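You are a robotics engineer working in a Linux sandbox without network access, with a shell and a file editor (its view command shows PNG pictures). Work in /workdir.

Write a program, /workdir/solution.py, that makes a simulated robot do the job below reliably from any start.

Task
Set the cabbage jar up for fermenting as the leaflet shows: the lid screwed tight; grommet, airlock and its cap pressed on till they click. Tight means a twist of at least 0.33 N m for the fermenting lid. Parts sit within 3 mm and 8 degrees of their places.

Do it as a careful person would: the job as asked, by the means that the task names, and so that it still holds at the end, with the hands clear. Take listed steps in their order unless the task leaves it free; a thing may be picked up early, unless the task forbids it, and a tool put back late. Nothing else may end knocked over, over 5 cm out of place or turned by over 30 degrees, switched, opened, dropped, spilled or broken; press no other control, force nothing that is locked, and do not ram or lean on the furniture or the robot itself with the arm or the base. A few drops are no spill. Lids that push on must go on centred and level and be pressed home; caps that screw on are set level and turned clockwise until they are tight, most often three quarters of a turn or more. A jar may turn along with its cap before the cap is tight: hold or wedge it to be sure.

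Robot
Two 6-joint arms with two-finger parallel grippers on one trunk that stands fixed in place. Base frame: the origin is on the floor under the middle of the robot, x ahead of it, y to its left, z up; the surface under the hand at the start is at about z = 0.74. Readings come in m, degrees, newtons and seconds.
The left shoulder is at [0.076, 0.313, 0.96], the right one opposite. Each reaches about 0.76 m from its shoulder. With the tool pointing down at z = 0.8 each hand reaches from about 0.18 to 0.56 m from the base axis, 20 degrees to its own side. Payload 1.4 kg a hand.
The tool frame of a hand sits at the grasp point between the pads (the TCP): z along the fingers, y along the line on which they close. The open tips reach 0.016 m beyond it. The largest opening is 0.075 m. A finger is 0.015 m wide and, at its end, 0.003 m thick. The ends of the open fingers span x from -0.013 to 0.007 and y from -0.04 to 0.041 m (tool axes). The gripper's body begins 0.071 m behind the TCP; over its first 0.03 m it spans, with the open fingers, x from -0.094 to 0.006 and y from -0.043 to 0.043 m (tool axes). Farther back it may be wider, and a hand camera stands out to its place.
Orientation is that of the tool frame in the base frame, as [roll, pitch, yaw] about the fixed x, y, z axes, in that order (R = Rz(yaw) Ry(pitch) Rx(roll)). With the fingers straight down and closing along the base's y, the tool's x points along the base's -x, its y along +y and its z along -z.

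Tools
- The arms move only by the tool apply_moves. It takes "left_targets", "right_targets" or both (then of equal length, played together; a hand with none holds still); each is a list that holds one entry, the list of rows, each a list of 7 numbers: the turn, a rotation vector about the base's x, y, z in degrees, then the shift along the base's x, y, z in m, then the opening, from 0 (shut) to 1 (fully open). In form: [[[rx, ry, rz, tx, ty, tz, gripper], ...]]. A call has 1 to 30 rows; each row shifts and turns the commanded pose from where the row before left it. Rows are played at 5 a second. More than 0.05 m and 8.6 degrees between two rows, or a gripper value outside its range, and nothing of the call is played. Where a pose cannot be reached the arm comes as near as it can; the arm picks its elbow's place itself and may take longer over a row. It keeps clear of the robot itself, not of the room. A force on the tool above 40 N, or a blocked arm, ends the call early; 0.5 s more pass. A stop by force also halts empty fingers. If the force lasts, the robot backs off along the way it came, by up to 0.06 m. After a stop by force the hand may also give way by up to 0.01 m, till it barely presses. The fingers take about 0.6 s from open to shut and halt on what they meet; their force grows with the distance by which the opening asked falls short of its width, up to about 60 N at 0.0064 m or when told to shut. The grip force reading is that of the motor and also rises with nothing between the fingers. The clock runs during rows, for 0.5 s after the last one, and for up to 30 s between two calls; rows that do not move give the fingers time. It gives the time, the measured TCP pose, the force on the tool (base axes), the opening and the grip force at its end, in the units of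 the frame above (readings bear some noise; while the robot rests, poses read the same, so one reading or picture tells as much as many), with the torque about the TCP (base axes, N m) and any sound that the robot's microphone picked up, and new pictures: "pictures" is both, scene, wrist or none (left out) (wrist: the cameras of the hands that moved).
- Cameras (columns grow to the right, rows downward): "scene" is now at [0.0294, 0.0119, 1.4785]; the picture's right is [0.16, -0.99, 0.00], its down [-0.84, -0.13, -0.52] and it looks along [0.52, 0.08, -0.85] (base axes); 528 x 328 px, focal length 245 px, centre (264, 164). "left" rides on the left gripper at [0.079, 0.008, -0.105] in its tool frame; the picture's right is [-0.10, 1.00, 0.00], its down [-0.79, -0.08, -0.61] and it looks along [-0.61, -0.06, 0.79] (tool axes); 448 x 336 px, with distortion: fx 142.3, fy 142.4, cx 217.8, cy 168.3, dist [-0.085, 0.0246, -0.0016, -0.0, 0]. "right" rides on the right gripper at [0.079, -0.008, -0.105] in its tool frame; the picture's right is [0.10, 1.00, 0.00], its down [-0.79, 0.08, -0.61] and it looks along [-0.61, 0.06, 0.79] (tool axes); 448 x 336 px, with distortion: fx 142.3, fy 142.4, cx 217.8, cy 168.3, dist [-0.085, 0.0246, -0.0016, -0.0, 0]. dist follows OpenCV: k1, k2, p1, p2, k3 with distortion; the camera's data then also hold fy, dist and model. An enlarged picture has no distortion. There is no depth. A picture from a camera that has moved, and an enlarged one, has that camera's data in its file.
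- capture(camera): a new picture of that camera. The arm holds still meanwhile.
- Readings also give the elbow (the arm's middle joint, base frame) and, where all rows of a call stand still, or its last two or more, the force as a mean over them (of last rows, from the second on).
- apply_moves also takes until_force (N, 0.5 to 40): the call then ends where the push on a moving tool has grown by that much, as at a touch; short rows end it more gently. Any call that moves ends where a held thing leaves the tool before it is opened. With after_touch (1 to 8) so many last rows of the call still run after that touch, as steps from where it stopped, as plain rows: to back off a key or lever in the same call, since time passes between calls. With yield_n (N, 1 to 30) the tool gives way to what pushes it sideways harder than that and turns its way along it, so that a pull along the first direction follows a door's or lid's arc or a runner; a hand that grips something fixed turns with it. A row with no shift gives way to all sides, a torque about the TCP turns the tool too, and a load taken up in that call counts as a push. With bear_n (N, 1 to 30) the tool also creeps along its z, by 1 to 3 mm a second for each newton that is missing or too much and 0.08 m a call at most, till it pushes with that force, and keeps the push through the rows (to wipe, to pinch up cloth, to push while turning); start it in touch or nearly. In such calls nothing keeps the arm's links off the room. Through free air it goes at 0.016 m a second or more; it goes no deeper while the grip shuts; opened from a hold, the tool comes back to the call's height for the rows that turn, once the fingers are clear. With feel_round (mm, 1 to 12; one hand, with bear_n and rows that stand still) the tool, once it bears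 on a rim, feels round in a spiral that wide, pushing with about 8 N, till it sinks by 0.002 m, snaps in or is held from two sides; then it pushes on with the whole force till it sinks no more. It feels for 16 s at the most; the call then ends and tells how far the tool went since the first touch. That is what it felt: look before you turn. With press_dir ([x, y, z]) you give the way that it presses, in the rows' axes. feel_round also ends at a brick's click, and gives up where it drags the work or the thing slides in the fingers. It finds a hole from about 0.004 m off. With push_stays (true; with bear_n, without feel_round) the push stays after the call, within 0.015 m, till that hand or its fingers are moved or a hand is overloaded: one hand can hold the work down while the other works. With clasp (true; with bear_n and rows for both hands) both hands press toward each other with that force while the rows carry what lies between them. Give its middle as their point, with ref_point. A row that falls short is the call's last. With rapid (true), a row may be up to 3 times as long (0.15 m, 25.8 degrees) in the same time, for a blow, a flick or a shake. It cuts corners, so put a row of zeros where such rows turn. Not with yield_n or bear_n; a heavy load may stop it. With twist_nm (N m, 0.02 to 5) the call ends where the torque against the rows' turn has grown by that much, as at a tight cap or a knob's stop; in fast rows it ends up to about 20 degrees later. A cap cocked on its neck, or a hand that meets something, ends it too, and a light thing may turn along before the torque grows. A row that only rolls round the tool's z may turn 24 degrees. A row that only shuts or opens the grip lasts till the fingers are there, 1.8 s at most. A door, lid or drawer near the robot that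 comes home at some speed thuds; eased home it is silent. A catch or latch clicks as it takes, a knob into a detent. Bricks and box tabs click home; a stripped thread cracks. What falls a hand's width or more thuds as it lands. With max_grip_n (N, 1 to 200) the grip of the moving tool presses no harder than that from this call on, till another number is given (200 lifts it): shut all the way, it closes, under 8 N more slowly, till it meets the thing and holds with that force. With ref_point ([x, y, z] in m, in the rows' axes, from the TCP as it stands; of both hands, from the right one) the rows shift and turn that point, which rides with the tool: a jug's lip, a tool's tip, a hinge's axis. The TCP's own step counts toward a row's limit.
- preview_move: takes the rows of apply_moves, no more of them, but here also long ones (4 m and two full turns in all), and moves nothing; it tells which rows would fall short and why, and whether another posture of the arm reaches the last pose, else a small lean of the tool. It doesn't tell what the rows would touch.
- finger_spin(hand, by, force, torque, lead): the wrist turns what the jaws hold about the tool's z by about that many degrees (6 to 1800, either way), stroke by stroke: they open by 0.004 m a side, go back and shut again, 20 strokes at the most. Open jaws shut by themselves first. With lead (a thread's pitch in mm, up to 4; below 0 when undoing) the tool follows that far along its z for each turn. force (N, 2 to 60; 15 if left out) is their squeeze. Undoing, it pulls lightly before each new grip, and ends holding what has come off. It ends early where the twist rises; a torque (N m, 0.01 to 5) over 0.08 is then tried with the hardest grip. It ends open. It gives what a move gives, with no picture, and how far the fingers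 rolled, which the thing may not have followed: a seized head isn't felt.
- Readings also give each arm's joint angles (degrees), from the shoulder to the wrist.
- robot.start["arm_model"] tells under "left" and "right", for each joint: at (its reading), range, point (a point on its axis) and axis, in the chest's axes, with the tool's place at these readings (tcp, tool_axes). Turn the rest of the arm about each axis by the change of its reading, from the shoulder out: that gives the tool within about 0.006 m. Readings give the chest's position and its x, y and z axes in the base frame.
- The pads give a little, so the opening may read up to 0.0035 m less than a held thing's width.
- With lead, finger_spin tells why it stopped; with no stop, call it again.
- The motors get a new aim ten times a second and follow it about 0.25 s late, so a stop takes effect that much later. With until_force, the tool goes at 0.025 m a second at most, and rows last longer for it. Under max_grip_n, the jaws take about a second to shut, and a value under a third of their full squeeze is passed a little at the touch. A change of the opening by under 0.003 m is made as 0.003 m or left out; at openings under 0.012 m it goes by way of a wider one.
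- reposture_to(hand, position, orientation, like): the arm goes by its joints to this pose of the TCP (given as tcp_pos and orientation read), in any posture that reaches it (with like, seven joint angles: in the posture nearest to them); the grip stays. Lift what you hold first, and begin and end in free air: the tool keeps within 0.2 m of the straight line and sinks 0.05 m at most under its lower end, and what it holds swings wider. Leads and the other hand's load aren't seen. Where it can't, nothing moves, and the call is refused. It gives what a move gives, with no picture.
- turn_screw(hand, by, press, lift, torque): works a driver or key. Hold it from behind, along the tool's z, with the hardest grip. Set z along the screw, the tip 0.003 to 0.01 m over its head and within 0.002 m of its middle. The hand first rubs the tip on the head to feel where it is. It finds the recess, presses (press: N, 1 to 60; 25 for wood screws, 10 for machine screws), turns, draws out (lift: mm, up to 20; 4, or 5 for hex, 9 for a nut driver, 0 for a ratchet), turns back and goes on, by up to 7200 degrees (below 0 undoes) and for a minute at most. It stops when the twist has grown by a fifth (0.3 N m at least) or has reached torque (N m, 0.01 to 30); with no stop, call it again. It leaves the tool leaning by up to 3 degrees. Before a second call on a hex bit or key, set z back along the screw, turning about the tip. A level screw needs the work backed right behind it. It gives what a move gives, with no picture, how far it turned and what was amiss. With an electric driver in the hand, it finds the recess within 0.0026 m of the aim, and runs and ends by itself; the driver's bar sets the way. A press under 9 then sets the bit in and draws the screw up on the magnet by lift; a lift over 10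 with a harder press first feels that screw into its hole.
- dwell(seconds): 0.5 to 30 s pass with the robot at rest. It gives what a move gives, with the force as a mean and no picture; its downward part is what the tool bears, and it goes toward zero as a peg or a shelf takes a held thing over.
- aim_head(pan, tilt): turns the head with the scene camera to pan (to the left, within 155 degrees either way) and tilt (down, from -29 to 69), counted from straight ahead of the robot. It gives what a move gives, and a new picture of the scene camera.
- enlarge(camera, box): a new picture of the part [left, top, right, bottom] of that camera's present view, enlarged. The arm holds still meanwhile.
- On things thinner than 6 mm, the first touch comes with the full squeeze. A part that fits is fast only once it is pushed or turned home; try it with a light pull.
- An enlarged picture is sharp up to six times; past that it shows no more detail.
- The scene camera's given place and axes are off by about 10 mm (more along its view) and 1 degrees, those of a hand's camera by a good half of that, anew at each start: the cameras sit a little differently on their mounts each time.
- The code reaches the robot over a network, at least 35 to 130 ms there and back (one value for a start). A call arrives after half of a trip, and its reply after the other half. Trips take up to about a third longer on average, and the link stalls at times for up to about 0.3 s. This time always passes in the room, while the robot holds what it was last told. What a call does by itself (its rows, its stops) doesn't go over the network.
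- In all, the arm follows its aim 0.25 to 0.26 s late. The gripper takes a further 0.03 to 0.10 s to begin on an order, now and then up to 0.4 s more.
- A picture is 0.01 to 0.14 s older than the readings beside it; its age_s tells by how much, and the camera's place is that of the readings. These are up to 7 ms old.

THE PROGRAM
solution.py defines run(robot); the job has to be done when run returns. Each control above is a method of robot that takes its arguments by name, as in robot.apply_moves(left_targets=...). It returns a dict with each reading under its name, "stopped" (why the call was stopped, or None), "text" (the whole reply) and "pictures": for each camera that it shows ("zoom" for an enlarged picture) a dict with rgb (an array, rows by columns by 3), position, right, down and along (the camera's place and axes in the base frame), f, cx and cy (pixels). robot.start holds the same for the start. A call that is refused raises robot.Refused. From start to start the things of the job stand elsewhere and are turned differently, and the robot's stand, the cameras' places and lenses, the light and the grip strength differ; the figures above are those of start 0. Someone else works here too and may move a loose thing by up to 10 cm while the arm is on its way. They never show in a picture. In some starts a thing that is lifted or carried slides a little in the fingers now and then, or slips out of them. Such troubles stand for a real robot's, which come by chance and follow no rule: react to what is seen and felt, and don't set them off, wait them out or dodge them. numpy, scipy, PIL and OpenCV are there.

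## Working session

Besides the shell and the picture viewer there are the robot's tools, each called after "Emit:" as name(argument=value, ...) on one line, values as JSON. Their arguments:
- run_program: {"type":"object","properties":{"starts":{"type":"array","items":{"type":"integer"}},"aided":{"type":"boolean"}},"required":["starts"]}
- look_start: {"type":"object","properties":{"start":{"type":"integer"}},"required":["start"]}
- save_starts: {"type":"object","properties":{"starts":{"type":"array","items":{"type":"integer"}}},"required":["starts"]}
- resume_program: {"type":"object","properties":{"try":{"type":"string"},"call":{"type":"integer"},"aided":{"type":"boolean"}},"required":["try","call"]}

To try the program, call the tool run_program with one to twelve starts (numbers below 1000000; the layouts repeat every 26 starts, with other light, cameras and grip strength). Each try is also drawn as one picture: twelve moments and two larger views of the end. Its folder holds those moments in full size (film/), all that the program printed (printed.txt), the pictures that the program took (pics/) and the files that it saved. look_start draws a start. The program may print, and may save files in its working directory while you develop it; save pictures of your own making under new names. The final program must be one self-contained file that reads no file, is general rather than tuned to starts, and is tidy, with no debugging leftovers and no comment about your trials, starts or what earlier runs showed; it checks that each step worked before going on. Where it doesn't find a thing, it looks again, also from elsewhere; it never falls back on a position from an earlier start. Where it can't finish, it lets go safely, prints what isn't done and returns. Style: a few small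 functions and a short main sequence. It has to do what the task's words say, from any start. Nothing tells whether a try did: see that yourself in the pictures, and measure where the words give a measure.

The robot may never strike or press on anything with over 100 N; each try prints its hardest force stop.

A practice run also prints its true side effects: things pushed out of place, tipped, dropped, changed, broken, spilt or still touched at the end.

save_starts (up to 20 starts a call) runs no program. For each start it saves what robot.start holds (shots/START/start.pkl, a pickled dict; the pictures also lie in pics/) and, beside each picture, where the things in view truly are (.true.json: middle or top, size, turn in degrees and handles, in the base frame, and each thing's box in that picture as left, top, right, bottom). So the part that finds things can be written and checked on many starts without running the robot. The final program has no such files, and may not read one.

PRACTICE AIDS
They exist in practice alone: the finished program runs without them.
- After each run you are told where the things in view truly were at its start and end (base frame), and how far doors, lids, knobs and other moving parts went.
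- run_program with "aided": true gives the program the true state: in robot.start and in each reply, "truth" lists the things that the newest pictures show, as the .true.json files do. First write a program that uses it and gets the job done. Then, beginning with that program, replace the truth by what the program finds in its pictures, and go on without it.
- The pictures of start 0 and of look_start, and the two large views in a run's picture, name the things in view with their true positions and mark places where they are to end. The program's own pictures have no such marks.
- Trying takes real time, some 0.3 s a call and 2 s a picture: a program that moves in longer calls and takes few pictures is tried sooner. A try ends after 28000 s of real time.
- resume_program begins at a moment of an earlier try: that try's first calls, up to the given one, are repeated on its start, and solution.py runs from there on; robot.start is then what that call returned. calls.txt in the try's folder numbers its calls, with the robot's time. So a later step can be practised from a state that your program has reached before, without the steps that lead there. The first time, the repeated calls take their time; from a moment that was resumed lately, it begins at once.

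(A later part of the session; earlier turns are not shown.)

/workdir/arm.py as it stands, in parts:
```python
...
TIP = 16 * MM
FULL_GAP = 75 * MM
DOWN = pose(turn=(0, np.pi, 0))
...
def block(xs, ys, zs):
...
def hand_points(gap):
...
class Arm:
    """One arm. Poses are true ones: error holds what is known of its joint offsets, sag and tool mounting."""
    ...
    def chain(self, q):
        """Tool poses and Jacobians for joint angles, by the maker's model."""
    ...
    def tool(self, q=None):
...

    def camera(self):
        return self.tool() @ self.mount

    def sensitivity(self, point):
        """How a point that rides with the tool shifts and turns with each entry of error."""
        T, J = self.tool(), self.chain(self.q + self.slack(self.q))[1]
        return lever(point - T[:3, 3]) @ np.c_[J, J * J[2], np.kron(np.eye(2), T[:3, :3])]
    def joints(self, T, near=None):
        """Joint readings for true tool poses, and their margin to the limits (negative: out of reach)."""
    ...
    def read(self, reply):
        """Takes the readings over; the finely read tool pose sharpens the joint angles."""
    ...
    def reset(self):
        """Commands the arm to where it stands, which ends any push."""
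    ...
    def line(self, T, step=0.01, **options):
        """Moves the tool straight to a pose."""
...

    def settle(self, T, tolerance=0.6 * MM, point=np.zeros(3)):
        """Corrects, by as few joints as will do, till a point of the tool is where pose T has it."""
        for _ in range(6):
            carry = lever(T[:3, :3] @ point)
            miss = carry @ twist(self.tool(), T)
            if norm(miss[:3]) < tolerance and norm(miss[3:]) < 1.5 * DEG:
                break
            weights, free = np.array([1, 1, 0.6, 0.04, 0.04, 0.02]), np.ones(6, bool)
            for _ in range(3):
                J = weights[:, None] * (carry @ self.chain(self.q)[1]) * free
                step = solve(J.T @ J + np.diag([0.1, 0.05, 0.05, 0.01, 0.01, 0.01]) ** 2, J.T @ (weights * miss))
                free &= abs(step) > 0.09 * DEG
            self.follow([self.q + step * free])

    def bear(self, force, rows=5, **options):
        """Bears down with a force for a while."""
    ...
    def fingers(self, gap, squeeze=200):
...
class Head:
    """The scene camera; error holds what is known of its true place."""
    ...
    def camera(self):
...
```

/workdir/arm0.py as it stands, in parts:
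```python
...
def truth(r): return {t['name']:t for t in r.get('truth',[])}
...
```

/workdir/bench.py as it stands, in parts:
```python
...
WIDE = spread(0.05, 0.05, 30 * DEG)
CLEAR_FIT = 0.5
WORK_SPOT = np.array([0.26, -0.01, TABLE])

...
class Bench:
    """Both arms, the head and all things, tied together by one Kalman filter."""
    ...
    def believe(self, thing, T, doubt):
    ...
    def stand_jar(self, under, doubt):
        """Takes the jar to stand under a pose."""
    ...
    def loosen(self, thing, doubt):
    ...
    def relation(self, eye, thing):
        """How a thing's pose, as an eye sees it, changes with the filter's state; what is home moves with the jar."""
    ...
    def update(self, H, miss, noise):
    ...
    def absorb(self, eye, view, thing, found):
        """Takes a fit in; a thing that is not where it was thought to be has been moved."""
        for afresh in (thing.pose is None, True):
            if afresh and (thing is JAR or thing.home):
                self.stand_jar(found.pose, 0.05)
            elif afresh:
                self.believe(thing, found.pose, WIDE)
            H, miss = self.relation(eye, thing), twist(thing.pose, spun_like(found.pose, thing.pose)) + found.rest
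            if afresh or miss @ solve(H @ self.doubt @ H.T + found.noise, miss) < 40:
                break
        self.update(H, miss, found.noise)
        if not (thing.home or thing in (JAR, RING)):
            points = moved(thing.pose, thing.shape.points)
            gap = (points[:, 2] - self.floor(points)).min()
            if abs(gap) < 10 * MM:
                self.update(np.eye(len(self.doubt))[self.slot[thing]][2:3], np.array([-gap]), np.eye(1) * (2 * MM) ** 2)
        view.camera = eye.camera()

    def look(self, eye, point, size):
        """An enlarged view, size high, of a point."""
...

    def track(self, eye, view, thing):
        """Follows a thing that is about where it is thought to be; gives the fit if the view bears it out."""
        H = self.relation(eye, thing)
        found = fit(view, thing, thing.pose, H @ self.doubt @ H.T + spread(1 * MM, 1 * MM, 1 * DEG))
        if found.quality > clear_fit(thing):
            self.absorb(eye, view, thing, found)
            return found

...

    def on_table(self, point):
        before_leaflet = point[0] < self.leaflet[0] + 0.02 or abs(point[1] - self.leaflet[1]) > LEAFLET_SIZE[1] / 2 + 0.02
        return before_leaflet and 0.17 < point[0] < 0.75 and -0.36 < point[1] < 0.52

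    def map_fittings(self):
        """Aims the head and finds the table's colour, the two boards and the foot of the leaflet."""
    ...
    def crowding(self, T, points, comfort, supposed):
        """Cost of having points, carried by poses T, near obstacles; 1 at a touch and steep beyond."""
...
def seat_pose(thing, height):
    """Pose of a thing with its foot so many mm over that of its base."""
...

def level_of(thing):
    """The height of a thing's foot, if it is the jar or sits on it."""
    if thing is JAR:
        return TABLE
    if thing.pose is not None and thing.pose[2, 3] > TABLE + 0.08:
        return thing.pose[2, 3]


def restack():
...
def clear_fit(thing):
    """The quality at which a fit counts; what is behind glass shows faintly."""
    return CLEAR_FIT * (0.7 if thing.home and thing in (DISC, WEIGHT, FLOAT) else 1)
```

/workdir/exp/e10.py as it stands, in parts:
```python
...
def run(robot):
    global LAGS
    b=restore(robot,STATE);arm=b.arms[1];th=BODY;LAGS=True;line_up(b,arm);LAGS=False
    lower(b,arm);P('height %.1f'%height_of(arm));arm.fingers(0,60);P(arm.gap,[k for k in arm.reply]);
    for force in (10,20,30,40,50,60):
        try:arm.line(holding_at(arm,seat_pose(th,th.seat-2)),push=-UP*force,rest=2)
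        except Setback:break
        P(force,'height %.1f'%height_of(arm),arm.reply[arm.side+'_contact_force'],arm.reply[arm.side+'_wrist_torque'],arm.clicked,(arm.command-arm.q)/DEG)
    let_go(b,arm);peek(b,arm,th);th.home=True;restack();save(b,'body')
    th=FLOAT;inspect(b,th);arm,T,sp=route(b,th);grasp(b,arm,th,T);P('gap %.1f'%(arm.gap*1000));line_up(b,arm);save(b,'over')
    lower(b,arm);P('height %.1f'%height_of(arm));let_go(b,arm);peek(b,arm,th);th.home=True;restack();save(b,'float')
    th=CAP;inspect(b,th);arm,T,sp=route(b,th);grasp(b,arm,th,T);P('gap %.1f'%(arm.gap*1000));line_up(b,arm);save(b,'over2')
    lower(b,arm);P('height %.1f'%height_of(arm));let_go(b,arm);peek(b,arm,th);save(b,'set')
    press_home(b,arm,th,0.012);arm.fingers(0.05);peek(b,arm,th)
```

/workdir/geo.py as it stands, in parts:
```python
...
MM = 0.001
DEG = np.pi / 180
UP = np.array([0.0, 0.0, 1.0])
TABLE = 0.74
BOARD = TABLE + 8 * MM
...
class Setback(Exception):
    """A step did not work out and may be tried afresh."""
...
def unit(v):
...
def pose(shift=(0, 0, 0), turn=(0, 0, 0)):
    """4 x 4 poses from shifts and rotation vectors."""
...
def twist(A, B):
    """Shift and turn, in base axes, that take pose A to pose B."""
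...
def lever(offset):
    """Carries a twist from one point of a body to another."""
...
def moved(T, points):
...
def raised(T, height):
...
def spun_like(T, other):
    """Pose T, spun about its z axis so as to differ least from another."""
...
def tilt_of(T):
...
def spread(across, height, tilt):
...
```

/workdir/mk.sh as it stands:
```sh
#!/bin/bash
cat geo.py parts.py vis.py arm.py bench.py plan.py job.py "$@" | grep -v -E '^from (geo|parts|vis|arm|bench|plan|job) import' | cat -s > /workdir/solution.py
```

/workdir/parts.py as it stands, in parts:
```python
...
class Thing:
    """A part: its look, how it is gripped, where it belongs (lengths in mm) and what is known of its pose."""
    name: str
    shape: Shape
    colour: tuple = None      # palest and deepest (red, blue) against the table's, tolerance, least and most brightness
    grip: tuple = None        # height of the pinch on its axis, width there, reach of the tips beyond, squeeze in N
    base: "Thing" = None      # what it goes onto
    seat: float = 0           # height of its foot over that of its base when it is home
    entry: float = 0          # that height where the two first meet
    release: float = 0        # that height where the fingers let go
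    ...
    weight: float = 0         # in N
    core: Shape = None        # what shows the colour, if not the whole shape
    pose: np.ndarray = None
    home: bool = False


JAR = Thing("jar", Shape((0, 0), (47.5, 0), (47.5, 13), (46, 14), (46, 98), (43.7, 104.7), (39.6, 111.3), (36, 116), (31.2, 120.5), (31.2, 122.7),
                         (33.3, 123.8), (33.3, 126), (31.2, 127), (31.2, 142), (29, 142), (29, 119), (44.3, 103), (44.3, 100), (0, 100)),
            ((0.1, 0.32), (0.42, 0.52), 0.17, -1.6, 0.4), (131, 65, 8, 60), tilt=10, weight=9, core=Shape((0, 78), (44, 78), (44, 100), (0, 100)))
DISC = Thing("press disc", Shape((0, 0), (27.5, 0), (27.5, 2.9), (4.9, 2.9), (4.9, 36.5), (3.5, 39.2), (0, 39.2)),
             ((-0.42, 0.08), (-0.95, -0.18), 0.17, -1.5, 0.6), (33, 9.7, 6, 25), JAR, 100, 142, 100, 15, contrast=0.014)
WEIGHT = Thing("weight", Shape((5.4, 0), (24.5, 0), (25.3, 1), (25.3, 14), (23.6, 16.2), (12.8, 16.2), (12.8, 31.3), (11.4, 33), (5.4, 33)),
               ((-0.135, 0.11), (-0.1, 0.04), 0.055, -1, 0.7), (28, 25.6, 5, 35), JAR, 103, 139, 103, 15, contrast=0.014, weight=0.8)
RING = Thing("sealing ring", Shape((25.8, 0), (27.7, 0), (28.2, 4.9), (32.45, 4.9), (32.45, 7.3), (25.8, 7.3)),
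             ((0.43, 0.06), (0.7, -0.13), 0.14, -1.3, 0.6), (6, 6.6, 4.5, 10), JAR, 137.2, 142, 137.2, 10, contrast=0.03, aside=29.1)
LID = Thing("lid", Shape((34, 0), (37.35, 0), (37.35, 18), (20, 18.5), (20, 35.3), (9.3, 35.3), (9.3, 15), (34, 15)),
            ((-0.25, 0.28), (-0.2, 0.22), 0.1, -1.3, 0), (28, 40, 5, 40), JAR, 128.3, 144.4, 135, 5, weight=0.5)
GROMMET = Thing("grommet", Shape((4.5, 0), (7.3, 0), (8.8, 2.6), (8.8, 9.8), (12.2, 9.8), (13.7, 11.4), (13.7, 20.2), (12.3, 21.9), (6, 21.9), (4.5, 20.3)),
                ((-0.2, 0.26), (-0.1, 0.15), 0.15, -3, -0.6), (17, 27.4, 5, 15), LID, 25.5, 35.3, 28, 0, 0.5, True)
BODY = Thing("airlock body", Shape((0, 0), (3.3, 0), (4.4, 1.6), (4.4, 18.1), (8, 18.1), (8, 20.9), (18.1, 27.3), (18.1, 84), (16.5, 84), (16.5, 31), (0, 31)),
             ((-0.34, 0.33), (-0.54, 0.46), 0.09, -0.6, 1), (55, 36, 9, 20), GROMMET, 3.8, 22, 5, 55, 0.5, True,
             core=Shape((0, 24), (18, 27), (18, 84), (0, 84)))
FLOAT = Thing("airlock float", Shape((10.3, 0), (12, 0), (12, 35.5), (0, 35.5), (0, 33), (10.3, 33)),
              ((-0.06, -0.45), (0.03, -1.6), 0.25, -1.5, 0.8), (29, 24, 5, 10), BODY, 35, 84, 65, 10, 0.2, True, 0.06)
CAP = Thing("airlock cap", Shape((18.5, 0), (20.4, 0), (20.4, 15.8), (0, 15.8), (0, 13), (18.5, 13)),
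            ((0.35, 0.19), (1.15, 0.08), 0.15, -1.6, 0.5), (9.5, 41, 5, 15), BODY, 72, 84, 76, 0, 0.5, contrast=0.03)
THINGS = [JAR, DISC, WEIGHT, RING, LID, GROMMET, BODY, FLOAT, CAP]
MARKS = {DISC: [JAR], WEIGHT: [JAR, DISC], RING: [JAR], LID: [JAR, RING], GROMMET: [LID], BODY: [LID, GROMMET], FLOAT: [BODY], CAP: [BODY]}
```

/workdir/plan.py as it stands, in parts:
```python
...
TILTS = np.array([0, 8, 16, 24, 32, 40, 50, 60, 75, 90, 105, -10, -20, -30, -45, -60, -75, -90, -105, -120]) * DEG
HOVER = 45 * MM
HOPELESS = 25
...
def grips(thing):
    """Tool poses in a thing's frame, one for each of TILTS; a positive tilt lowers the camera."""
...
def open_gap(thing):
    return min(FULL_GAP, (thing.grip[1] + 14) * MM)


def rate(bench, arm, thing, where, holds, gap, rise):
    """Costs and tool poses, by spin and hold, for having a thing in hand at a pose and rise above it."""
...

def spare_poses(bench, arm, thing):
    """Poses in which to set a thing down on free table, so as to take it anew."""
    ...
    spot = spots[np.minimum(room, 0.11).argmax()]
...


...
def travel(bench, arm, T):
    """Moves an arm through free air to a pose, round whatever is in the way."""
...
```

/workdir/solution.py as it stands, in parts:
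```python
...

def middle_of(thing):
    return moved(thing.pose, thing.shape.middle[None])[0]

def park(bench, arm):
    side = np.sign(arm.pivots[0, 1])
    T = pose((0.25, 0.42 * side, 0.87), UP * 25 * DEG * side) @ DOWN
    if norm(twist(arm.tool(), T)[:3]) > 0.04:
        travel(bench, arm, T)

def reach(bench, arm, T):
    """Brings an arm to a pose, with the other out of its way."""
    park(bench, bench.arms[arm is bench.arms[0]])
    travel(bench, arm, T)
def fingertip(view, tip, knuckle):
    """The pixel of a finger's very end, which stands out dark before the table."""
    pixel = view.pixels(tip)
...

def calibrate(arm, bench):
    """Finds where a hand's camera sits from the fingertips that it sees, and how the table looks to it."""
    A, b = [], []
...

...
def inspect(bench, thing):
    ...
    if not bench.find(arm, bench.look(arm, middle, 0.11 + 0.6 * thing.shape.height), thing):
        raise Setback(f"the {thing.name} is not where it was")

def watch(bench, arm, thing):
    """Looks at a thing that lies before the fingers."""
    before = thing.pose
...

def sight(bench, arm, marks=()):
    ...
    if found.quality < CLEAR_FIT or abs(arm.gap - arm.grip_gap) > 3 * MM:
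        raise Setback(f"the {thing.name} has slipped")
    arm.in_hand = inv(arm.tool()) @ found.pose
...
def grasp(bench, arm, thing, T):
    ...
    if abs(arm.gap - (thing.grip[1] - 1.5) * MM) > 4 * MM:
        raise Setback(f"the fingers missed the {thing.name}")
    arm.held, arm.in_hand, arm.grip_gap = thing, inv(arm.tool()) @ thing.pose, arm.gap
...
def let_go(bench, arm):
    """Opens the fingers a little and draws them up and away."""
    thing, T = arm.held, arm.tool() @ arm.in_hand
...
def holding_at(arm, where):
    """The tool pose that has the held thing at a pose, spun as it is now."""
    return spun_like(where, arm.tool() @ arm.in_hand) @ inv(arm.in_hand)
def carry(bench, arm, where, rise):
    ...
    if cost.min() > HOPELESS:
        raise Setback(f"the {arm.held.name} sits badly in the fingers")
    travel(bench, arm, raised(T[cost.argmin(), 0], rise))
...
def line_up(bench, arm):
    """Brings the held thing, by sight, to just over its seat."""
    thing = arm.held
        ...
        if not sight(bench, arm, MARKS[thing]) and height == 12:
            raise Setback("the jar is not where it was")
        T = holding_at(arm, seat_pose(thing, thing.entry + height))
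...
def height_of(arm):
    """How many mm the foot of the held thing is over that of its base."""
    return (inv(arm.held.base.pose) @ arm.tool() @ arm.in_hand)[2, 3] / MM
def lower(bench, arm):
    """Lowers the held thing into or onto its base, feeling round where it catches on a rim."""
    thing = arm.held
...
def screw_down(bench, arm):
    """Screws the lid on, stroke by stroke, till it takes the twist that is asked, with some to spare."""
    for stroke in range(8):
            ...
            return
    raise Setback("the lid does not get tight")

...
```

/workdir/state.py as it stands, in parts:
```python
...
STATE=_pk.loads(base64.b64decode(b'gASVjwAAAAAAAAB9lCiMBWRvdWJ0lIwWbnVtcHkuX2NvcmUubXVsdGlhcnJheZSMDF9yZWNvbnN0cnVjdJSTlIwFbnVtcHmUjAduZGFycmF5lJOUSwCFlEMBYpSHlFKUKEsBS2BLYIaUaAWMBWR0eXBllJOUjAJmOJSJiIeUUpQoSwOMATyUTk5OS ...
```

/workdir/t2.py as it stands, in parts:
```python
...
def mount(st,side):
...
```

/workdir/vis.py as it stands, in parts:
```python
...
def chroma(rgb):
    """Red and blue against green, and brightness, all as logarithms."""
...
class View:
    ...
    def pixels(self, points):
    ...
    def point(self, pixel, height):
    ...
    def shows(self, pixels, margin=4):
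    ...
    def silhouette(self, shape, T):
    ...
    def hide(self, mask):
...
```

```bash
cd /workdir && cat > job.py <<'E'
from geo import *
from parts import *
from vis import *
from arm import *
from bench import *
from plan import *

# ---------------------------------------------------------------- looking

def park(bench, arm):
    side = np.sign(arm.pivots[0, 1])
    T = pose((0.25, 0.42 * side, 0.87), UP * 25 * DEG * side) @ DOWN
    if norm(twist(arm.tool(), T)[:3]) > 0.04:
        travel(bench, arm, T)


def reach(bench, arm, T, gap):
    """Brings an open hand to a pose, with the other out of its way."""
    park(bench, bench.arms[arm is bench.arms[0]])
    arm.opening = gap
    travel(bench, arm, T)


def fingertip(view, tip, knuckle):
    """The pixel of a finger's very end, which stands out dark before the table."""
    pixel = view.pixels(tip)
    way, corner = unit(pixel - view.pixels(knuckle)), np.maximum(pixel.astype(int) - 45, 0)
    patch = view.rgb[corner[1]:corner[1] + 90, corner[0]:corner[0] + 90] @ np.float32([1, 0, -0.5])
    patch = cv2.resize(cv2.GaussianBlur(patch, (0, 0), 0.8), None, fx=4, fy=4).clip(0, 255).astype(np.uint8)
    _, labels = cv2.connectedComponents(cv2.threshold(patch, 0, 1, cv2.THRESH_BINARY_INV | cv2.THRESH_OTSU)[1])
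    finger = np.argwhere(labels == np.bincount(labels[-1], labels[-1] > 0).argmax())[:, ::-1] / 4 - 0.375 + corner
    return finger[finger @ way > (finger @ way).max() - 3].mean(0) + 1.5 * way


def calibrate(bench, arm):
    """Finds where a hand's camera sits from the fingertips that it sees, and how the table looks to it."""
    A, b = [], []
    for gap in (0.03, FULL_GAP):
        arm.fingers(gap)
        view = bench.look(arm, arm.tool()[:3, 3], 0.1)
        arm.wood, view.camera = np.median(chroma(view.rgb)[:80], (0, 1))[:2] * 0.89, arm.mount
        for side in (-1, 1):
            tip = np.array([5 * MM, side * (arm.gap / 2 + 1.1 * MM), TIP])
            ray = view.ray(fingertip(view, tip, tip + np.array([0, 2 * side, -10]) * MM))
            A.append(np.eye(3) - np.outer(ray, ray))
            b.append(A[-1] @ (tip - arm.mount[:3, 3]))
    shift, residue = np.linalg.lstsq(np.vstack(A), np.hstack(b), rcond=None)[:2]
    if residue[0] < (2 * MM) ** 2:
        arm.mount = pose(shift) @ arm.mount


def spot_things(bench, eye, points, size):
    """Looks at points of the table for the jar and the loose things; gives those that it finds."""
    views = [bench.look(eye, np.r_[point, BOARD], size) for point in points]
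    found = [JAR] if eye is bench.head and bench.find(eye, views, JAR) else []
    for view in views if JAR.pose is not None else []:
        view.hide(view.silhouette(JAR.shape, JAR.pose))
        for thing in THINGS[1:]:
            if thing.base.home:
                view.hide(view.silhouette(thing.shape, seat_pose(thing, thing.seat)))
    return found + [thing for thing in THINGS[eye is bench.head:] if not thing.home and bench.find(eye, views, thing)]


def survey(bench):
    """Looks over the table with the head's camera."""
    for arm in bench.arms:
        park(bench, arm)
    bench.map_fittings()
    return spot_things(bench, bench.head, [(x, y) for x in (0.5, 0.28) for y in (0.33, 0.06, -0.21)], 0.33)


def look_down(bench, point, axis=UP, distance=0.07):
    """Brings the hand that has the best view along an axis over a point."""
    holds = pose(turn=np.outer(-TILTS[:6], (0, 1, 0))) @ DOWN @ pose(UP * -distance)
    arm, T = best_pose(bench, None, pose(point), holds, FULL_GAP, 0,
                       lambda arm, T: 12 - 12 * abs(unit((T @ arm.mount)[..., :3, 3] - point) @ axis))
    reach(bench, arm, T, FULL_GAP)
    return arm


def scour(bench, thing):
    """Looks over the table for a thing with the hands' cameras."""
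    for x, y in ((0.47, 0.27), (0.5, 0.06), (0.47, -0.15), (0.28, -0.2), (0.28, 0.2)):
        arm = look_down(bench, np.array([x, y, BOARD]), distance=0.16)
        if thing in spot_things(bench, arm, np.array([x, y]) + block((-0.07, 0.07), (-0.08, 0.08), 0)[:, :2], 0.2):
            return True


def inspect(bench, thing):
    """Looks at a thing from close by, and at what it sits on; tells whether it is there."""
    middle = middle_of(thing) + UP * 0.06 * (thing is JAR)
    arm = look_down(bench, middle, thing.pose[:3, 2] if tilt_of(thing.pose) < 30 * DEG else unit(UP + thing.pose[:3, 2] * 0.4))
    view = bench.look(arm, middle, 0.11 + 0.6 * thing.shape.height)
    if not bench.find(arm, [view], thing):
        return False
    if on_jar(thing):
        view.hide(view.silhouette(thing.shape, thing.pose))
        for mark in MARKS[thing]:
            bench.track(arm, view, mark)
    return True


def locate(bench, thing):
    """Finds a thing: where it was put, on the table, on the jar, or else by looking all over."""
    if on_jar(thing) and inspect(bench, thing):
        return
    if on_jar(thing):
        thing.pose = None
    if thing in survey(bench) and inspect(bench, thing):
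        return
    if JAR.home:
        bench.believe(thing, seat_pose(thing, thing.rest), spread(4 * MM, 4 * MM, 6 * DEG))
        if inspect(bench, thing):
            return
    thing.pose = None
    if not (scour(bench, thing) and inspect(bench, thing)):
        raise Setback(f"the {thing.name} is nowhere to be seen")


def watch(bench, arm, thing):
    """Looks at a thing that lies before the fingers."""
    before = thing.pose
    view = bench.look(arm, middle_of(thing) + UP * 0.04 * (thing is JAR), 0.1 + 0.5 * thing.shape.height)
    if not bench.find(arm, [view], thing) or norm(thing.pose[:3, 2] - before[:3, 2]) > 0.3 or norm(twist(before, thing.pose)[:3]) > 0.025:
        raise Setback(f"the {thing.name} is not where it was")


def sight(bench, arm, marks=()):
    """Looks at how a thing sits in the fingers, and at the marks below it; gives the marks that it finds."""
    thing, T = arm.held, arm.held_pose()
    view = bench.look(arm, T[:3, 3] - UP * 0.015 if marks else moved(T, thing.shape.middle[None])[0], 0.14)
    A = lever(T[:3, 3] - arm.tool()[:3, 3]) @ np.kron(np.eye(2), arm.tool()[:3, :3])
    found = max((fit(view, thing, T, A @ np.diag(slide ** 2) @ A.T) for slide in SLIDES), key=lambda found: found.evidence)
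    if found.quality < CLEAR_FIT or abs(arm.gap - arm.grip_gap) > 3 * MM:
        raise Setback(f"the {thing.name} has slipped")
    arm.in_hand = inv(arm.tool()) @ found.pose
    view.hide(view.silhouette(thing.shape, found.pose))
    return [mark for mark in marks if bench.track(arm, view, mark)]


# ---------------------------------------------------------------- picking and placing

SLIDES = np.array([(2, 2, 2, 4, 5, 4), (5, 2, 5, 5, 15, 5)]) * np.repeat([MM, DEG], 3)


def approach(bench, arm, thing, T, gap):
    """Brings the fingers to tool pose T at a thing, homing in on it by sight."""
    def aim():
        return spun_like(thing.pose, start) @ inv(start) @ T

    start = thing.pose
    reach(bench, arm, raised(T, HOVER), max(gap, 0.055))
    watch(bench, arm, thing)
    arm.opening = gap
    arm.line(raised(aim(), 18 * MM))
    watch(bench, arm, thing)
    arm.line(aim(), 0.006)
    arm.settle(aim(), 1 * MM)


def grasp(bench, arm, thing, T):
    approach(bench, arm, thing, T, open_gap(thing))
    arm.fingers(0, thing.grip[3])
    if abs(arm.gap - (thing.grip[1] - 2) * MM) > 4 * MM:
        raise Setback(f"the fingers missed the {thing.name}")
    arm.held, arm.in_hand, arm.grip_gap = thing, inv(arm.tool()) @ thing.pose, arm.gap
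    arm.in_hand[1, 3] -= moved(arm.in_hand, UP[None] * thing.grip[0] * MM)[0, 1] + thing.aside * MM


def let_go(bench, arm):
    """Opens the fingers a little and draws them up and away."""
    thing, T = arm.held, arm.held_pose()
    if thing is JAR:
        bench.stand_jar(T, 5 * MM)
    else:
        bench.believe(thing, T, spread(3 * MM, 3 * MM, 4 * DEG))
    arm.held = None
    arm.reset()
    arm.fingers(min(FULL_GAP, (thing.grip[1] + 7) * MM))
    arm.rise(HOVER)


def holding_at(arm, where):
    """The tool pose that has the held thing at a pose, spun as it is now."""
    return spun_like(where, arm.held_pose()) @ inv(arm.in_hand)


def carry(bench, arm, places, rise):
    """Carries the held thing to rise above the handiest of some poses, and gives that pose."""
    rated = [rate(bench, arm, arm.held, where, inv(arm.in_hand)[None], arm.gap + 6 * MM, rise) for where in places]
    (cost, T), where = min(zip(rated, places), key=lambda pair: pair[0][0].min())
    if cost.min() > HOPELESS:
        raise Setback(f"the {arm.held.name} sits badly in the fingers")
    travel(bench, arm, raised(T[cost.argmin(), 0], rise))
    return where


def set_down(bench, arm, places):
    where = carry(bench, arm, places, 30 * MM)
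    arm.line(holding_at(arm, where), 0.006)
    arm.line(holding_at(arm, raised(where, -3 * MM)), push=-UP * (arm.held.weight + 2), rest=2)
    let_go(bench, arm)


def line_up(bench, arm):
    """Brings the held thing, by sight, to just over its seat."""
    thing = arm.held
    carry(bench, arm, [seat_pose(thing, thing.release)], (thing.entry - thing.release + 30) * MM)
    bench.loosen(JAR, spread(1.5 * MM, 0, 0))
    for height in (12, 4, 4):
        if not sight(bench, arm, MARKS[thing]) and height == 12:
            raise Setback("the jar is not where it was")
        T = holding_at(arm, seat_pose(thing, thing.entry + height))
        if twist(arm.tool(), T)[2] < -3 * MM:
            arm.line(T, 0.006)
        arm.settle(T, 0.5 * MM if height < 10 else 2 * MM, arm.in_hand[:3, 3])


def height_of(arm):
    """How many mm the foot of the held thing is over that of its base."""
    return (inv(arm.held.base.pose) @ arm.held_pose())[2, 3] / MM


def lower(arm):
    """Lowers the held thing into or onto its base, feeling round where it catches on a rim."""
    thing = arm.held
    started = max(thing.release, thing.entry - 10)
    arm.line(holding_at(arm, seat_pose(thing, started)), 0.003, rest=1)
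    if height_of(arm) > (thing.entry + started) / 2 + 1:
        arm.bear(4, feel_round=5)
    if height_of(arm) > thing.release + 12:
        arm.line(holding_at(arm, seat_pose(thing, thing.release + 8)), 0.005)
        arm.settle(holding_at(arm, seat_pose(thing, thing.release + 8)), 0.7 * MM, arm.in_hand[:3, 3])
    arm.line(holding_at(arm, seat_pose(thing, thing.release - 1)), 0.003, push=-UP, rest=1)
    if height_of(arm) > thing.release + 7:
        raise Setback(f"the {thing.name} does not go in")


def place(bench, thing):
    """Takes a thing to its seat, or to a spare spot if it has to be taken another way."""
    arm, T, spare = route(bench, thing)
    grasp(bench, arm, thing, T)
    arm.line(raised(arm.tool(), HOVER + 15 * MM * on_jar(thing)))
    if thing is JAR:
        return set_down(bench, arm, [pose(WORK_SPOT)])
    sight(bench, arm)
    if spare is not None:
        return set_down(bench, arm, [spare])
    line_up(bench, arm)
    lower(arm)
    let_go(bench, arm)
    bench.believe(thing, seat_pose(thing, thing.rest), spread(3 * MM, 3 * MM, 4 * DEG))


def seated(thing, T):
    """Whether a thing at pose T is where it belongs, fastened or not."""
    x, y, z = (inv(seat_pose(thing, 0)) @ T)[:3, 3] / MM
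    return np.hypot(x, y) < thing.leeway and thing.seat - 8 < z < thing.rest + 4 and tilt_of(T) < 6 * DEG


# ---------------------------------------------------------------- fastening

TIGHT = 0.65


def grip_lid(bench, roll):
    """Grips the lid hard from straight above, with the wrist rolled about so far."""
    arm, T = best_pose(bench, LID, pose(LID.pose[:3, 3]), grips(LID)[:1], open_gap(LID), HOVER,
                       lambda arm, T: 20 * abs(arm.joints(T)[0][..., 5] - roll))
    grasp(bench, arm, LID, T)
    arm.fingers(0, 60)
    return arm


def turn_lid(arm, start, angles, press, **options):
    """Turns the held lid clockwise through angles, counted from tool pose start, and bears on it."""
    axis = pose((start @ arm.in_hand)[:3, 3])
    path = arm.joints(axis @ pose(turn=np.outer(angles, -UP)) @ inv(axis) @ start, arm.q)[0]
    arm.follow(path, push=-UP * press, **options)


def run_down(arm):
    """One stroke of the wrist; tells whether the lid met its stop."""
    turn_lid(arm, arm.tool(), [0], 12, rest=2)
    while arm.q[5] > -75 * DEG:
        try:
            turn_lid(arm, arm.tool(), np.linspace(0, min(60 * DEG, arm.q[5] + 95 * DEG), 13)[1:], 12, twist_nm=0.25)
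        except Setback as stop:
            if "torque" in str(stop):
                return True
            raise
    return False


def tighten(arm):
    """Twists the lid in short steps, pressing the jar onto the table; tells whether it took the twist."""
    start = arm.tool()
    turn_lid(arm, start, [0], 28, rest=2)
    for _ in range(6):
        turn_lid(arm, start, [7 * DEG - twist(start, arm.tool())[5]], 28, rest=2)
        if arm.reply[arm.side + "_wrist_torque"][2] > TIGHT:
            return True
    return False


def screw_down(bench):
    """Screws the lid on, stroke by stroke, till it takes the twist that is asked, with some to spare."""
    at_stop = False
    for _ in range(10):
        arm = grip_lid(bench, (15 if at_stop else 90) * DEG)
        tight, at_stop = (tighten(arm), False) if at_stop else (False, run_down(arm))
        let_go(bench, arm)
        bench.stand_jar(LID.pose, 5 * MM)
        if tight:
            return
    raise Setback("the lid does not get tight")


def press_home(bench, thing):
    """Presses a thing down till it clicks: a solid top with the fingertips, the airlock body in a firm grip."""
    top = pose(UP * (thing.shape.height + 3 * MM)) @ pose(turn=np.outer(-TILTS[:5], (0, 1, 0))) @ DOWN @ pose(UP * -TIP)
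    holds, gap = (grips(thing)[:5], open_gap(thing)) if thing is BODY else (top, 15 * MM)
    arm, T = best_pose(bench, thing if thing is BODY else None, thing.pose, holds, gap, HOVER, lambda arm, T: TILTS[:5] / (15 * DEG))
    if thing is BODY:
        grasp(bench, arm, thing, T)
        arm.fingers(0, 60)
    else:
        approach(bench, arm, thing, T, gap)
    T = raised(arm.tool(), (thing.seat - thing.rest - 4) * MM)
    for force in range(0, 70, 9):
        if not arm.clicked and arm.reply[arm.side + "_contact_force"][2] < 32:
            arm.line(T, 0.003, push=-UP * force, rest=2)
    if arm.held:
        let_go(bench, arm)
    else:
        arm.rise(HOVER)
    if not arm.clicked:
        raise Setback(f"the {thing.name} does not click")


def fasten(bench, thing):
    if thing is LID:
        screw_down(bench)
    elif thing in (GROMMET, BODY, CAP) and not any(arm.clicked for arm in bench.arms):
        press_home(bench, thing)


# ---------------------------------------------------------------- the job

def free_hand(bench, arm):
    """Leaves what a hand holds on its seat or on free table, and lifts the hand clear."""
    thing = arm.held
    if thing and abs(arm.gap - arm.grip_gap) > 6 * MM:
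        arm.held = thing.pose = None
    elif thing and seated(thing, arm.held_pose()):
        return let_go(bench, arm)
    elif thing:
        arm.rise(HOVER)
        return set_down(bench, arm, spare_poses(bench, arm, thing) + [thing.pose] * (not on_jar(thing)))
    arm.fingers(min(FULL_GAP, arm.gap + 8 * MM))
    if bench.crowding(arm.tool(), hand_points(arm.gap), 20 * MM, {}) > 0:
        arm.rise(HOVER)


def assemble(bench, thing):
    """Gets one thing home, trying afresh after a setback; tells whether it worked."""
    for arm in bench.arms:
        arm.clicked = False
    for _ in range(12):
        try:
            for arm in bench.arms:
                free_hand(bench, arm)
            locate(bench, thing)
            if seated(thing, thing.pose):
                fasten(bench, thing)
                thing.home = True
                restack()
                return True
            place(bench, thing)
        except (Setback, bench.robot.Refused) as setback:
            print(f"{thing.name}: {setback}")
    return False


def run(robot):
    bench = Bench(robot)
    for arm in bench.arms:
        park(bench, arm)
        calibrate(bench, arm)
    for thing in THINGS:
        if not assemble(bench, thing):
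            print("Not done:", ", ".join(thing.name for thing in THINGS if not thing.home))
            break
    for arm in bench.arms:
        free_hand(bench, arm)
        park(bench, arm)
E
python - <<'E'
s=open('bench.py').read()
a=s.index("    def track(");b=s.index("    def on_table(")
s=s[:a]+'''    def refit(self, eye, view, thing):
        H = self.relation(eye, thing)
        return fit(view, thing, thing.pose, H @ self.doubt @ H.T + spread(1 * MM, 1 * MM, 1 * DEG))

    def track(self, eye, view, thing):
        """Follows a thing that is about where it is thought to be; tells whether the view bears it out."""
        found = self.refit(eye, view, thing)
        if found.quality > clear_fit(thing):
            self.absorb(eye, view, thing, found)
            return True

    def find(self, eye, views, thing):
        """Looks for a thing where it is thought to be and, unless it is plainly there, all over some views."""
        fits = [] if thing.pose is None else [(self.refit(eye, view, thing), view, 1.1) for view in views]
        if not any(found.quality > PLAIN_FIT and view.shows(view.pixels(middle_of(thing)), 30) for found, view, _ in fits):
            fits += [(found, view, 1) for view in views for found in search(view, thing, self.on_table, level_of(thing))]
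        fits = [(found, view, favour) for found, view, favour in fits if found.quality > clear_fit(thing)]
        if fits:
            found, view, _ = max(fits, key=lambda entry: entry[0].evidence * entry[2])
            self.absorb(eye, view, thing, found)
            return True

'''+s[b:]
s=s.replace("CLEAR_FIT = 0.5\n","CLEAR_FIT, PLAIN_FIT = 0.5, 0.85\n")
s=s.replace('''def level_of(thing):
    """The height of a thing's foot, if it is the jar or sits on it."""
    if thing is JAR:
        return TABLE
    if thing.pose is not None and thing.pose[2, 3] > TABLE + 0.08:
        return thing.pose[2, 3]
''','''def middle_of(thing):
    return moved(thing.pose, thing.shape.middle[None])[0]


def on_jar(thing):
    return thing.pose is not None and thing.pose[2, 3] > TABLE + 0.08


def level_of(thing):
    """The height of a thing's foot, if it is the jar or sits on it."""
    return TABLE if thing is JAR else thing.pose[2, 3] if on_jar(thing) else None
''')
s=s.replace("if thing.home and thing in (DISC, WEIGHT, FLOAT)","if on_jar(thing) and thing in (DISC, WEIGHT, FLOAT)")
s=s.replace("        view.camera = eye.camera()\n","")
s=s.replace('''        H = self.relation(eye, thing)
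        return fit(''','''        H = self.relation(eye, thing)
        return fit(''')
s=s.replace('''        self.update(H, miss, found.noise)
''','''        camera = eye.camera()
        self.update(H, miss, found.noise)
''') if 0 else s
s=s.replace('''    def refit(self, eye, view, thing):
        H = self.relation(eye, thing)
''','''    def refit(self, eye, view, thing):
        H, view.camera = self.relation(eye, thing), eye.camera()
''')
s=s.replace('''        fits = [] if thing.pose is None else''','''        for view in views:
            view.camera = eye.camera()
        fits = [] if thing.pose is None else''')
s=s.replace("        H, view.camera = self.relation(eye, thing), eye.camera()\n","        H = self.relation(eye, thing)\n")
s=s.replace('''np.eye(1) * (2 * MM) ** 2)
''','''np.eye(1) * (2 * MM) ** 2)
        view.camera = eye.camera()
''')
open('bench.py','w').write(s)
s=open('plan.py').read()
s=s.replace("(thing.grip[1] + 14) * MM)","(thing.grip[1] + (8 if on_jar(thing) and thing is WEIGHT else 14)) * MM)")
s=s.replace('''def spare_poses(''','''def best_pose(bench, thing, where, holds, gap, rise, penalty):
    """The arm and tool pose with the least cost, by rate and by penalty(arm, poses)."""
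    options = []
    for arm in bench.arms:
        cost, T = rate(bench, arm, thing, where, holds, gap, rise)
        cost = cost + penalty(arm, T)
        options.append((cost.min(), arm, T[np.unravel_index(cost.argmin(), cost.shape)]))
    cost, arm, T = min(options, key=lambda option: option[0])
    if cost > HOPELESS:
        raise Setback("no hand can get there")
    return arm, T


def spare_poses(''')
open('plan.py','w').write(s)
s=open('arm.py').read()
s=s.replace('''    def camera(self):
        return self.tool() @ self.mount
''','''    def camera(self):
        return self.tool() @ self.mount

    def held_pose(self):
        return self.tool() @ self.in_hand
''')
s=s.replace('''    def settle(self''','''    def rise(self, height):
        """Lifts the tool by height, or as far as the arm reaches."""
        path, margin = self.joints(np.array([raised(self.tool(), h) for h in np.linspace(0, height, 6)]), self.q)
        self.follow(path[:max(1, np.cumprod(margin > -3 * DEG).sum())])

    def settle(self''')
open('arm.py','w').write(s)
s=open('parts.py').read()
s=s.replace('''    core: Shape = None ''','''    proud: float = 0          # how far it rests over its seat till it is fastened
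    leeway: float = 6         # how far from the axis it may seem to be and yet count as seated
    core: Shape = None ''')
s=s.replace('''    home: bool = False
''','''    home: bool = False

    @property
    def rest(self):
        return self.seat + self.proud
''')
s=s.replace("tilt=10, weight=9,","tilt=10, weight=9, leeway=30,")
s=s.replace("15, contrast=0.014)","15, contrast=0.014, leeway=2.2)")
s=s.replace("aside=29.1)","aside=29.1, leeway=2.7)")
s=s.replace("5, weight=0.5)","5, weight=0.5, proud=6.7, leeway=20)")
s=s.replace("(17, 27.4, 5, 15), LID, 25.5, 35.3, 28, 0, 0.5, True)","(17, 26.4, 5, 6), LID, 25.7, 35.3, 27.5, 0, 0.5, True, proud=1.5)")
s=s.replace("GROMMET, 3.8, 22, 5, 55, 0.5, True,\n             core","GROMMET, 3.8, 22, 5.5, 55, 0.5, True,\n             proud=1.7, core")
s=s.replace("0, 0.5, contrast=0.03)","0, 0.5, contrast=0.03, proud=3)")
open('parts.py','w').write(s)
E
cat > hooks.py <<'E'
import pickle as _pk, time as _tm, dataclasses
np.set_printoptions(precision=1,suppress=True,linewidth=220,floatmode='fixed')
NAMES=dict(zip(THINGS,['cabbage jar','press disc','stoneware weight','sealing ring','fermenting lid','rubber grommet','airlock body','airlock float','airlock cap']))
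class _D: truth={};n=0;t=0;log=[];views=[];t0=_tm.time();f=open('log.txt','w');short=[]
def P(*a): print('[%d %.0fs]'%(_D.n,_D.t),*a,file=_D.f,flush=True)
_print=print
def print(*a,**k):
    if k:return _print(*a,**k)
    _print('[%d]'%_D.n,*a);P('!!',*a)
class Spy:
    def __init__(s,robot): s.r=robot;s.start=robot.start;s.Refused=robot.Refused;_D.truth.update({t['name']:t for t in robot.start.get('truth',[])})
    def __getattr__(s,name):
        def call(**k):
            _D.n+=1;r=getattr(s.r,name)(**k);_D.t=r.get('t',_D.t);_D.truth.update({t['name']:t for t in r.get('truth',[])})
            tail=r['text'].split('head pan')[-1].split('\n')[1:] if 'head pan' in r['text'] else []
            extra=[l for l in r['text'].split('\n') if 'sound' in l or 'heard' in l or 'microphone' in l]
            if (tail or extra) and name not in('aim_head',):P('   >>',name,' | '.join(dict.fromkeys(tail+extra))[:300])
            return r
        return call
def terr(thing,T=None):
    t=_D.truth.get(NAMES[thing]);T=thing.pose if T is None else T
    if not t:return 'at %s tilt %.1f'%(moved(T,thing.shape.middle[None])[0]*1000,tilt_of(T)/DEG)
    return 'err %s tilt %.1f/%.0f'%((moved(T,thing.shape.middle[None])[0]-t['centre'])*1000,tilt_of(T)/DEG,t['tilt'])
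def rel(thing):
    t=_D.truth.get(NAMES[thing]);j=_D.truth.get(NAMES[JAR])
    return '' if not t else 'TRUE rel %s foot %.0f tilt %.0f'%((np.array(t['centre'][:2])-j['centre'][:2])*1000,(t['centre'][2]-thing.shape.height/2-TABLE)*1000,t['tilt'])
_look=Bench.look
def look(s,eye,point,size):
    v=_look(s,eye,point,size);v.rec=dict(n=_D.n,side=eye.side,rgb=cv2.imencode('.png',v.rgb)[1],f=v.f,cx=v.centre[0]+.5,cy=v.centre[1]+.5,camera=v.camera.copy(),wood=eye.wood,truth=dict(_D.truth),fits=[],
        q=getattr(eye,'q',None),gap=getattr(eye,'gap',None),tool=eye.tool() if eye is not s.head else None,leaflet=s.leaflet,held=getattr(getattr(eye,'held',None),'name',None),things=[(t.pose,t.home) for t in THINGS]);_D.views.append(v.rec);return v
Bench.look=look
_absorb=Bench.absorb
def absorb(s,eye,view,thing,found):
    before=thing.pose;cam=view.camera.copy();_absorb(s,eye,view,thing,found)
    d=twist(before,spun_like(thing.pose,before)) if before is not None else np.zeros(6)
    if eye is not s.head or norm(d[:3])>0.012 or before is None or found.quality<0.6:P('  see',eye.side,thing.name,'q %.2f'%found.quality,'step %.1f'%(norm(d[:3])*1000),terr(thing))
Bench.absorb=absorb
_fit=fit
def fit(view,thing,expected,doubt):
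    f=_fit(view,thing,expected,doubt)
    if hasattr(view,'rec') and not getattr(_D,'searching',0) and f.quality>0:view.rec['fits'].append(dict(kind='fit',name=thing.name,camera=view.camera.copy(),expected=expected,doubt=doubt,pose=f.pose,q=f.quality,hidden=np.packbits(view.hidden>0)))
    return f
_search=search
def search(view,thing,allowed,level=None):
    _D.searching=1
    try:f=_search(view,thing,allowed,level)
    finally:_D.searching=0
    view.rec['fits']+=[dict(kind='search',name=thing.name,camera=view.camera.copy(),pose=g.pose,q=g.quality,hidden=np.packbits(view.hidden>0)) for g in f];return f
_route=route
def route(bench,thing):
    t=_tm.time();r=_route(bench,thing);h=inv(thing.pose)@r[1]
    P('route',thing.name,r[0].side,'tilt %.0f'%np.degrees(np.arctan2(-h[2,0],-h[2,2])),'q',r[0].joints(r[1])[0]/DEG,'spare',None if r[2] is None else r[2][:3,2],'%.1fs'%(_tm.time()-t));return r
_sight=sight
def sight(bench,arm,marks=()):
    h0=arm.in_hand;r=_sight(bench,arm,marks);th=arm.held;d=twist(h0,spun_like(arm.in_hand,h0));T=arm.tool()@arm.in_hand
    P('sight',th.name,'q',*['%.2f'%f['q'] for f in _D.views[-1]['fits']],'moved',d[:3]*1000,'%.1f deg'%(norm(d[3:])/DEG),'tilt %.1f'%(tilt_of(T)/DEG),*(['off',(inv(th.base.pose)@T)[:3,3]*1000,rel(th)] if marks else []));return r
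def save(bench,tag):
    st=dict(doubt=bench.doubt,boards=bench.boards,leaflet=bench.leaflet,things=[{k:v for k,v in vars(t).items() if k in('pose','home')} for t in THINGS],
        eyes=[{k:({a:(b if a!='rgb' else b.shape) for a,b in v.items()} if k=='lens' else v.name if isinstance(v,Thing) else v) for k,v in vars(e).items() if k not in('robot','reply')} for e in bench.eyes],n=_D.n)
    _pk.dump(st,open('state_%s.pkl'%tag,'wb'));P('SAVED',tag)
def restore(robot,st):
    b=Bench.__new__(Bench);b.robot=robot;b.arms=[Arm.__new__(Arm),Arm.__new__(Arm)];b.head=Head();b.eyes=[*b.arms,b.head]
    for e,d in zip(b.eyes,st['eyes']):
        e.clicked=False;e.reply=robot.start;vars(e).update(d);e.robot=robot;e.lens['rgb']=np.zeros(e.lens['rgb'],np.uint8)
        if d.get('held'):e.held=[t for t in THINGS if t.name==d['held']][0]
    sizes=[len(e.DOUBT) for e in b.eyes]+[6]*len(THINGS);ends=np.cumsum(sizes);b.slot={o:slice(e-n,e) for o,n,e in zip(b.eyes+THINGS,sizes,ends)}
    b.doubt,b.boards,b.leaflet=st['doubt'],st['boards'],st['leaflet']
    for t,d in zip(THINGS,st['things']):vars(t).update(d)
    _D.n=st['n'];return b
def guarded(f):
    def run(robot):
        try:f(Spy(robot))
        except Exception:
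            import traceback;print(traceback.format_exc()[-900:])
        finally:_pk.dump(_D.views,open('views.pkl','wb'));print('real %.0f s, %d views'%(_tm.time()-_D.t0,len(_D.views)))
    return run
_follow=Arm.follow
_lagf=open('lags.txt','w')
def follow(s,path,push=None,**o):
    q0=s.q.copy();_follow(s,path,push,**o)
    f=UP*(s.held.weight if s.held else 0);lag=s.command-s.q-f@s.chain(s.q)[1][:3]/s.STIFFNESS
    if push is None:_print(_D.n,s.side[0],len(path),*['%.2f'%x for x in np.r_[q0,path[-1]-q0,s.q-q0,lag]/DEG],file=_lagf,flush=True)
    else:P('  push %.0f'%-push[2],'f',s.reply[s.side+'_contact_force'],'t',s.reply[s.side+'_wrist_torque'],'z %.1f'%((s.tool()[2,3]-TABLE)*1000),'q5 %.0f'%(s.q[5]/DEG),'gap %.1f'%(s.gap*1000))
Arm.follow=follow
_settle=Arm.settle
def settle(s,T,tolerance=0.6*MM,point=np.zeros(3)):
    n=_D.n;_settle(s,T,tolerance,point);m=lever(T[:3,:3]@point)@twist(s.tool(),T)
    if _D.n-n>=6:P('  settle unconverged',m[:3]*1000,m[3:]/DEG)
Arm.settle=settle
_seated=seated
def seated(thing,T):
    r=_seated(thing,T)
    if on_jar(thing) or r:P('seated',thing.name,r,(inv(seat_pose(thing,0))@T)[:3,3]*1000,'tilt %.1f'%(tilt_of(T)/DEG),rel(thing))
    return r
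_assemble=assemble
def assemble(bench,thing):
    save(bench,thing.name.split()[-1]);return _assemble(bench,thing)
_grasp=grasp
def grasp(bench,arm,thing,T):
    try:_grasp(bench,arm,thing,T)
    finally:P('grasp',arm.side,thing.name,'gap %.1f'%(arm.gap*1000))
_lower=lower
def lower(arm):
    try:_lower(arm)
    finally:P('lowered %.1f'%height_of(arm))
_fasten=fasten
def fasten(bench,thing):
    if thing in(LID,GROMMET,BODY,CAP):save(bench,'f'+thing.name.split()[-1])
    _fasten(bench,thing)
_run=run
run=guarded(_run)
def resumed(robot):
    b=restore(robot,STATE)
    for thing in THINGS:
        if not thing.home and not assemble(b,thing):break
    for arm in b.arms:free_hand(b,arm);park(b,arm)
E
echo 'run=guarded(resumed)' > exp/res.py
./mk.sh hooks.py && python -c "import solution" && rm -f log.txt lags.txt
```

```text
(no output)
```

Emit:
run_program(starts=[0], aided=true)

```text
start 0: the program ran to its end; ended at 1329 s after 880 calls; force stops 0; side effects: none; picture: runs/026_start0/film.png
truly, at the start (base frame, m): cabbage jar middle [0.425, 0.108, 0.811], turned 18.0 degrees; press disc middle [0.42, 0.219, 0.768], turned 166.0 degrees; stoneware weight middle [0.543, 0.213, 0.764], turned -166.0 degrees; sealing ring middle [0.447, 0.31, 0.76], turned -90.0 degrees; airlock float middle [0.504, 0.02, 0.758], turned 168.0 degrees; fermenting lid middle [0.552, 0.31, 0.766], turned -90.0 degrees; rubber grommet middle [0.56, -0.066, 0.759], turned -40.0 degrees; airlock body middle [0.401, -0.137, 0.765], turned -102.0 degrees; airlock cap middle [0.445, -0.037, 0.756], turned 62.0 degrees; red hose plug middle [0.438, -0.441, 0.756], turned 5.0 degrees; green hose plug middle [0.438, -0.401, 0.756], turned -15.0 degrees; red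 hose plug middle [0.438, -0.479, 0.756], turned -19.0 degrees; green hose plug middle [0.438, -0.363, 0.756], turned 10.0 degrees; black hose plug middle [0.438, 0.583, 0.756], turned -37.0 degrees; black hose plug middle [0.438, 0.621, 0.756], turned 36.0 degrees; long hose board middle [0.552, -0.46, 0.744], turned -90.0 degrees
truly, at the end (base frame, m): cabbage jar middle [0.246, -0.011, 0.811], turned -37.0 degrees; press disc middle [0.245, -0.01, 0.86], turned 117.0 degrees; sealing ring middle [0.246, -0.01, 0.881], turned -160.0 degrees; airlock float middle [0.243, -0.008, 0.959], turned 145.0 degrees; fermenting lid middle [0.246, -0.011, 0.886], turned -179.0 degrees; rubber grommet middle [0.246, -0.011, 0.905], turned -33.0 degrees; airlock body middle [0.246, -0.011, 0.94], turned -135.0 degrees; airlock cap middle [0.445, -0.037, 0.756], turned 62.0 degrees; green hose plug middle [0.438, -0.401, 0.756], turned -15.0 degrees; red hose plug middle [0.438, -0.441, 0.756], turned 5.0 degrees; green hose plug middle [0.438, -0.363, 0.756], turned 10.0 degrees; red hose plug middle [0.438, -0.479, 0.756], turned -19.0 degrees; black hose plug middle [0.438, 0.583, 0.756], turned -37.0 degrees; black hose plug middle [0.438, 0.621, 0.756], turned 36.0 degrees; jar weight board middle [0.502, 0.27, 0.748], turned -90.0 degrees; long hose board middle [0.552, -0.46, 0.744], turned -90.0 degrees
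[698] airlock float: the airlock float is not where it was
[715] airlock float: the airlock float is not where it was
[733] airlock float: the airlock float is not where it was
[751] airlock float: the airlock float is not where it was
[769] airlock float: the airlock float is not where it was
[787] airlock float: the airlock float is not where it was
[805] airlock float: the airlock float is not where it was
[823] airlock float: the airlock float is not where it was
[841] airlock float: the airlock float is not where it was
[859] airlock float: the airlock float is not where it was
[877] airlock float: the airlock float is not where it was
[877] Not done: airlock float, airlock cap
[880] real 1303 s, 255 views
```

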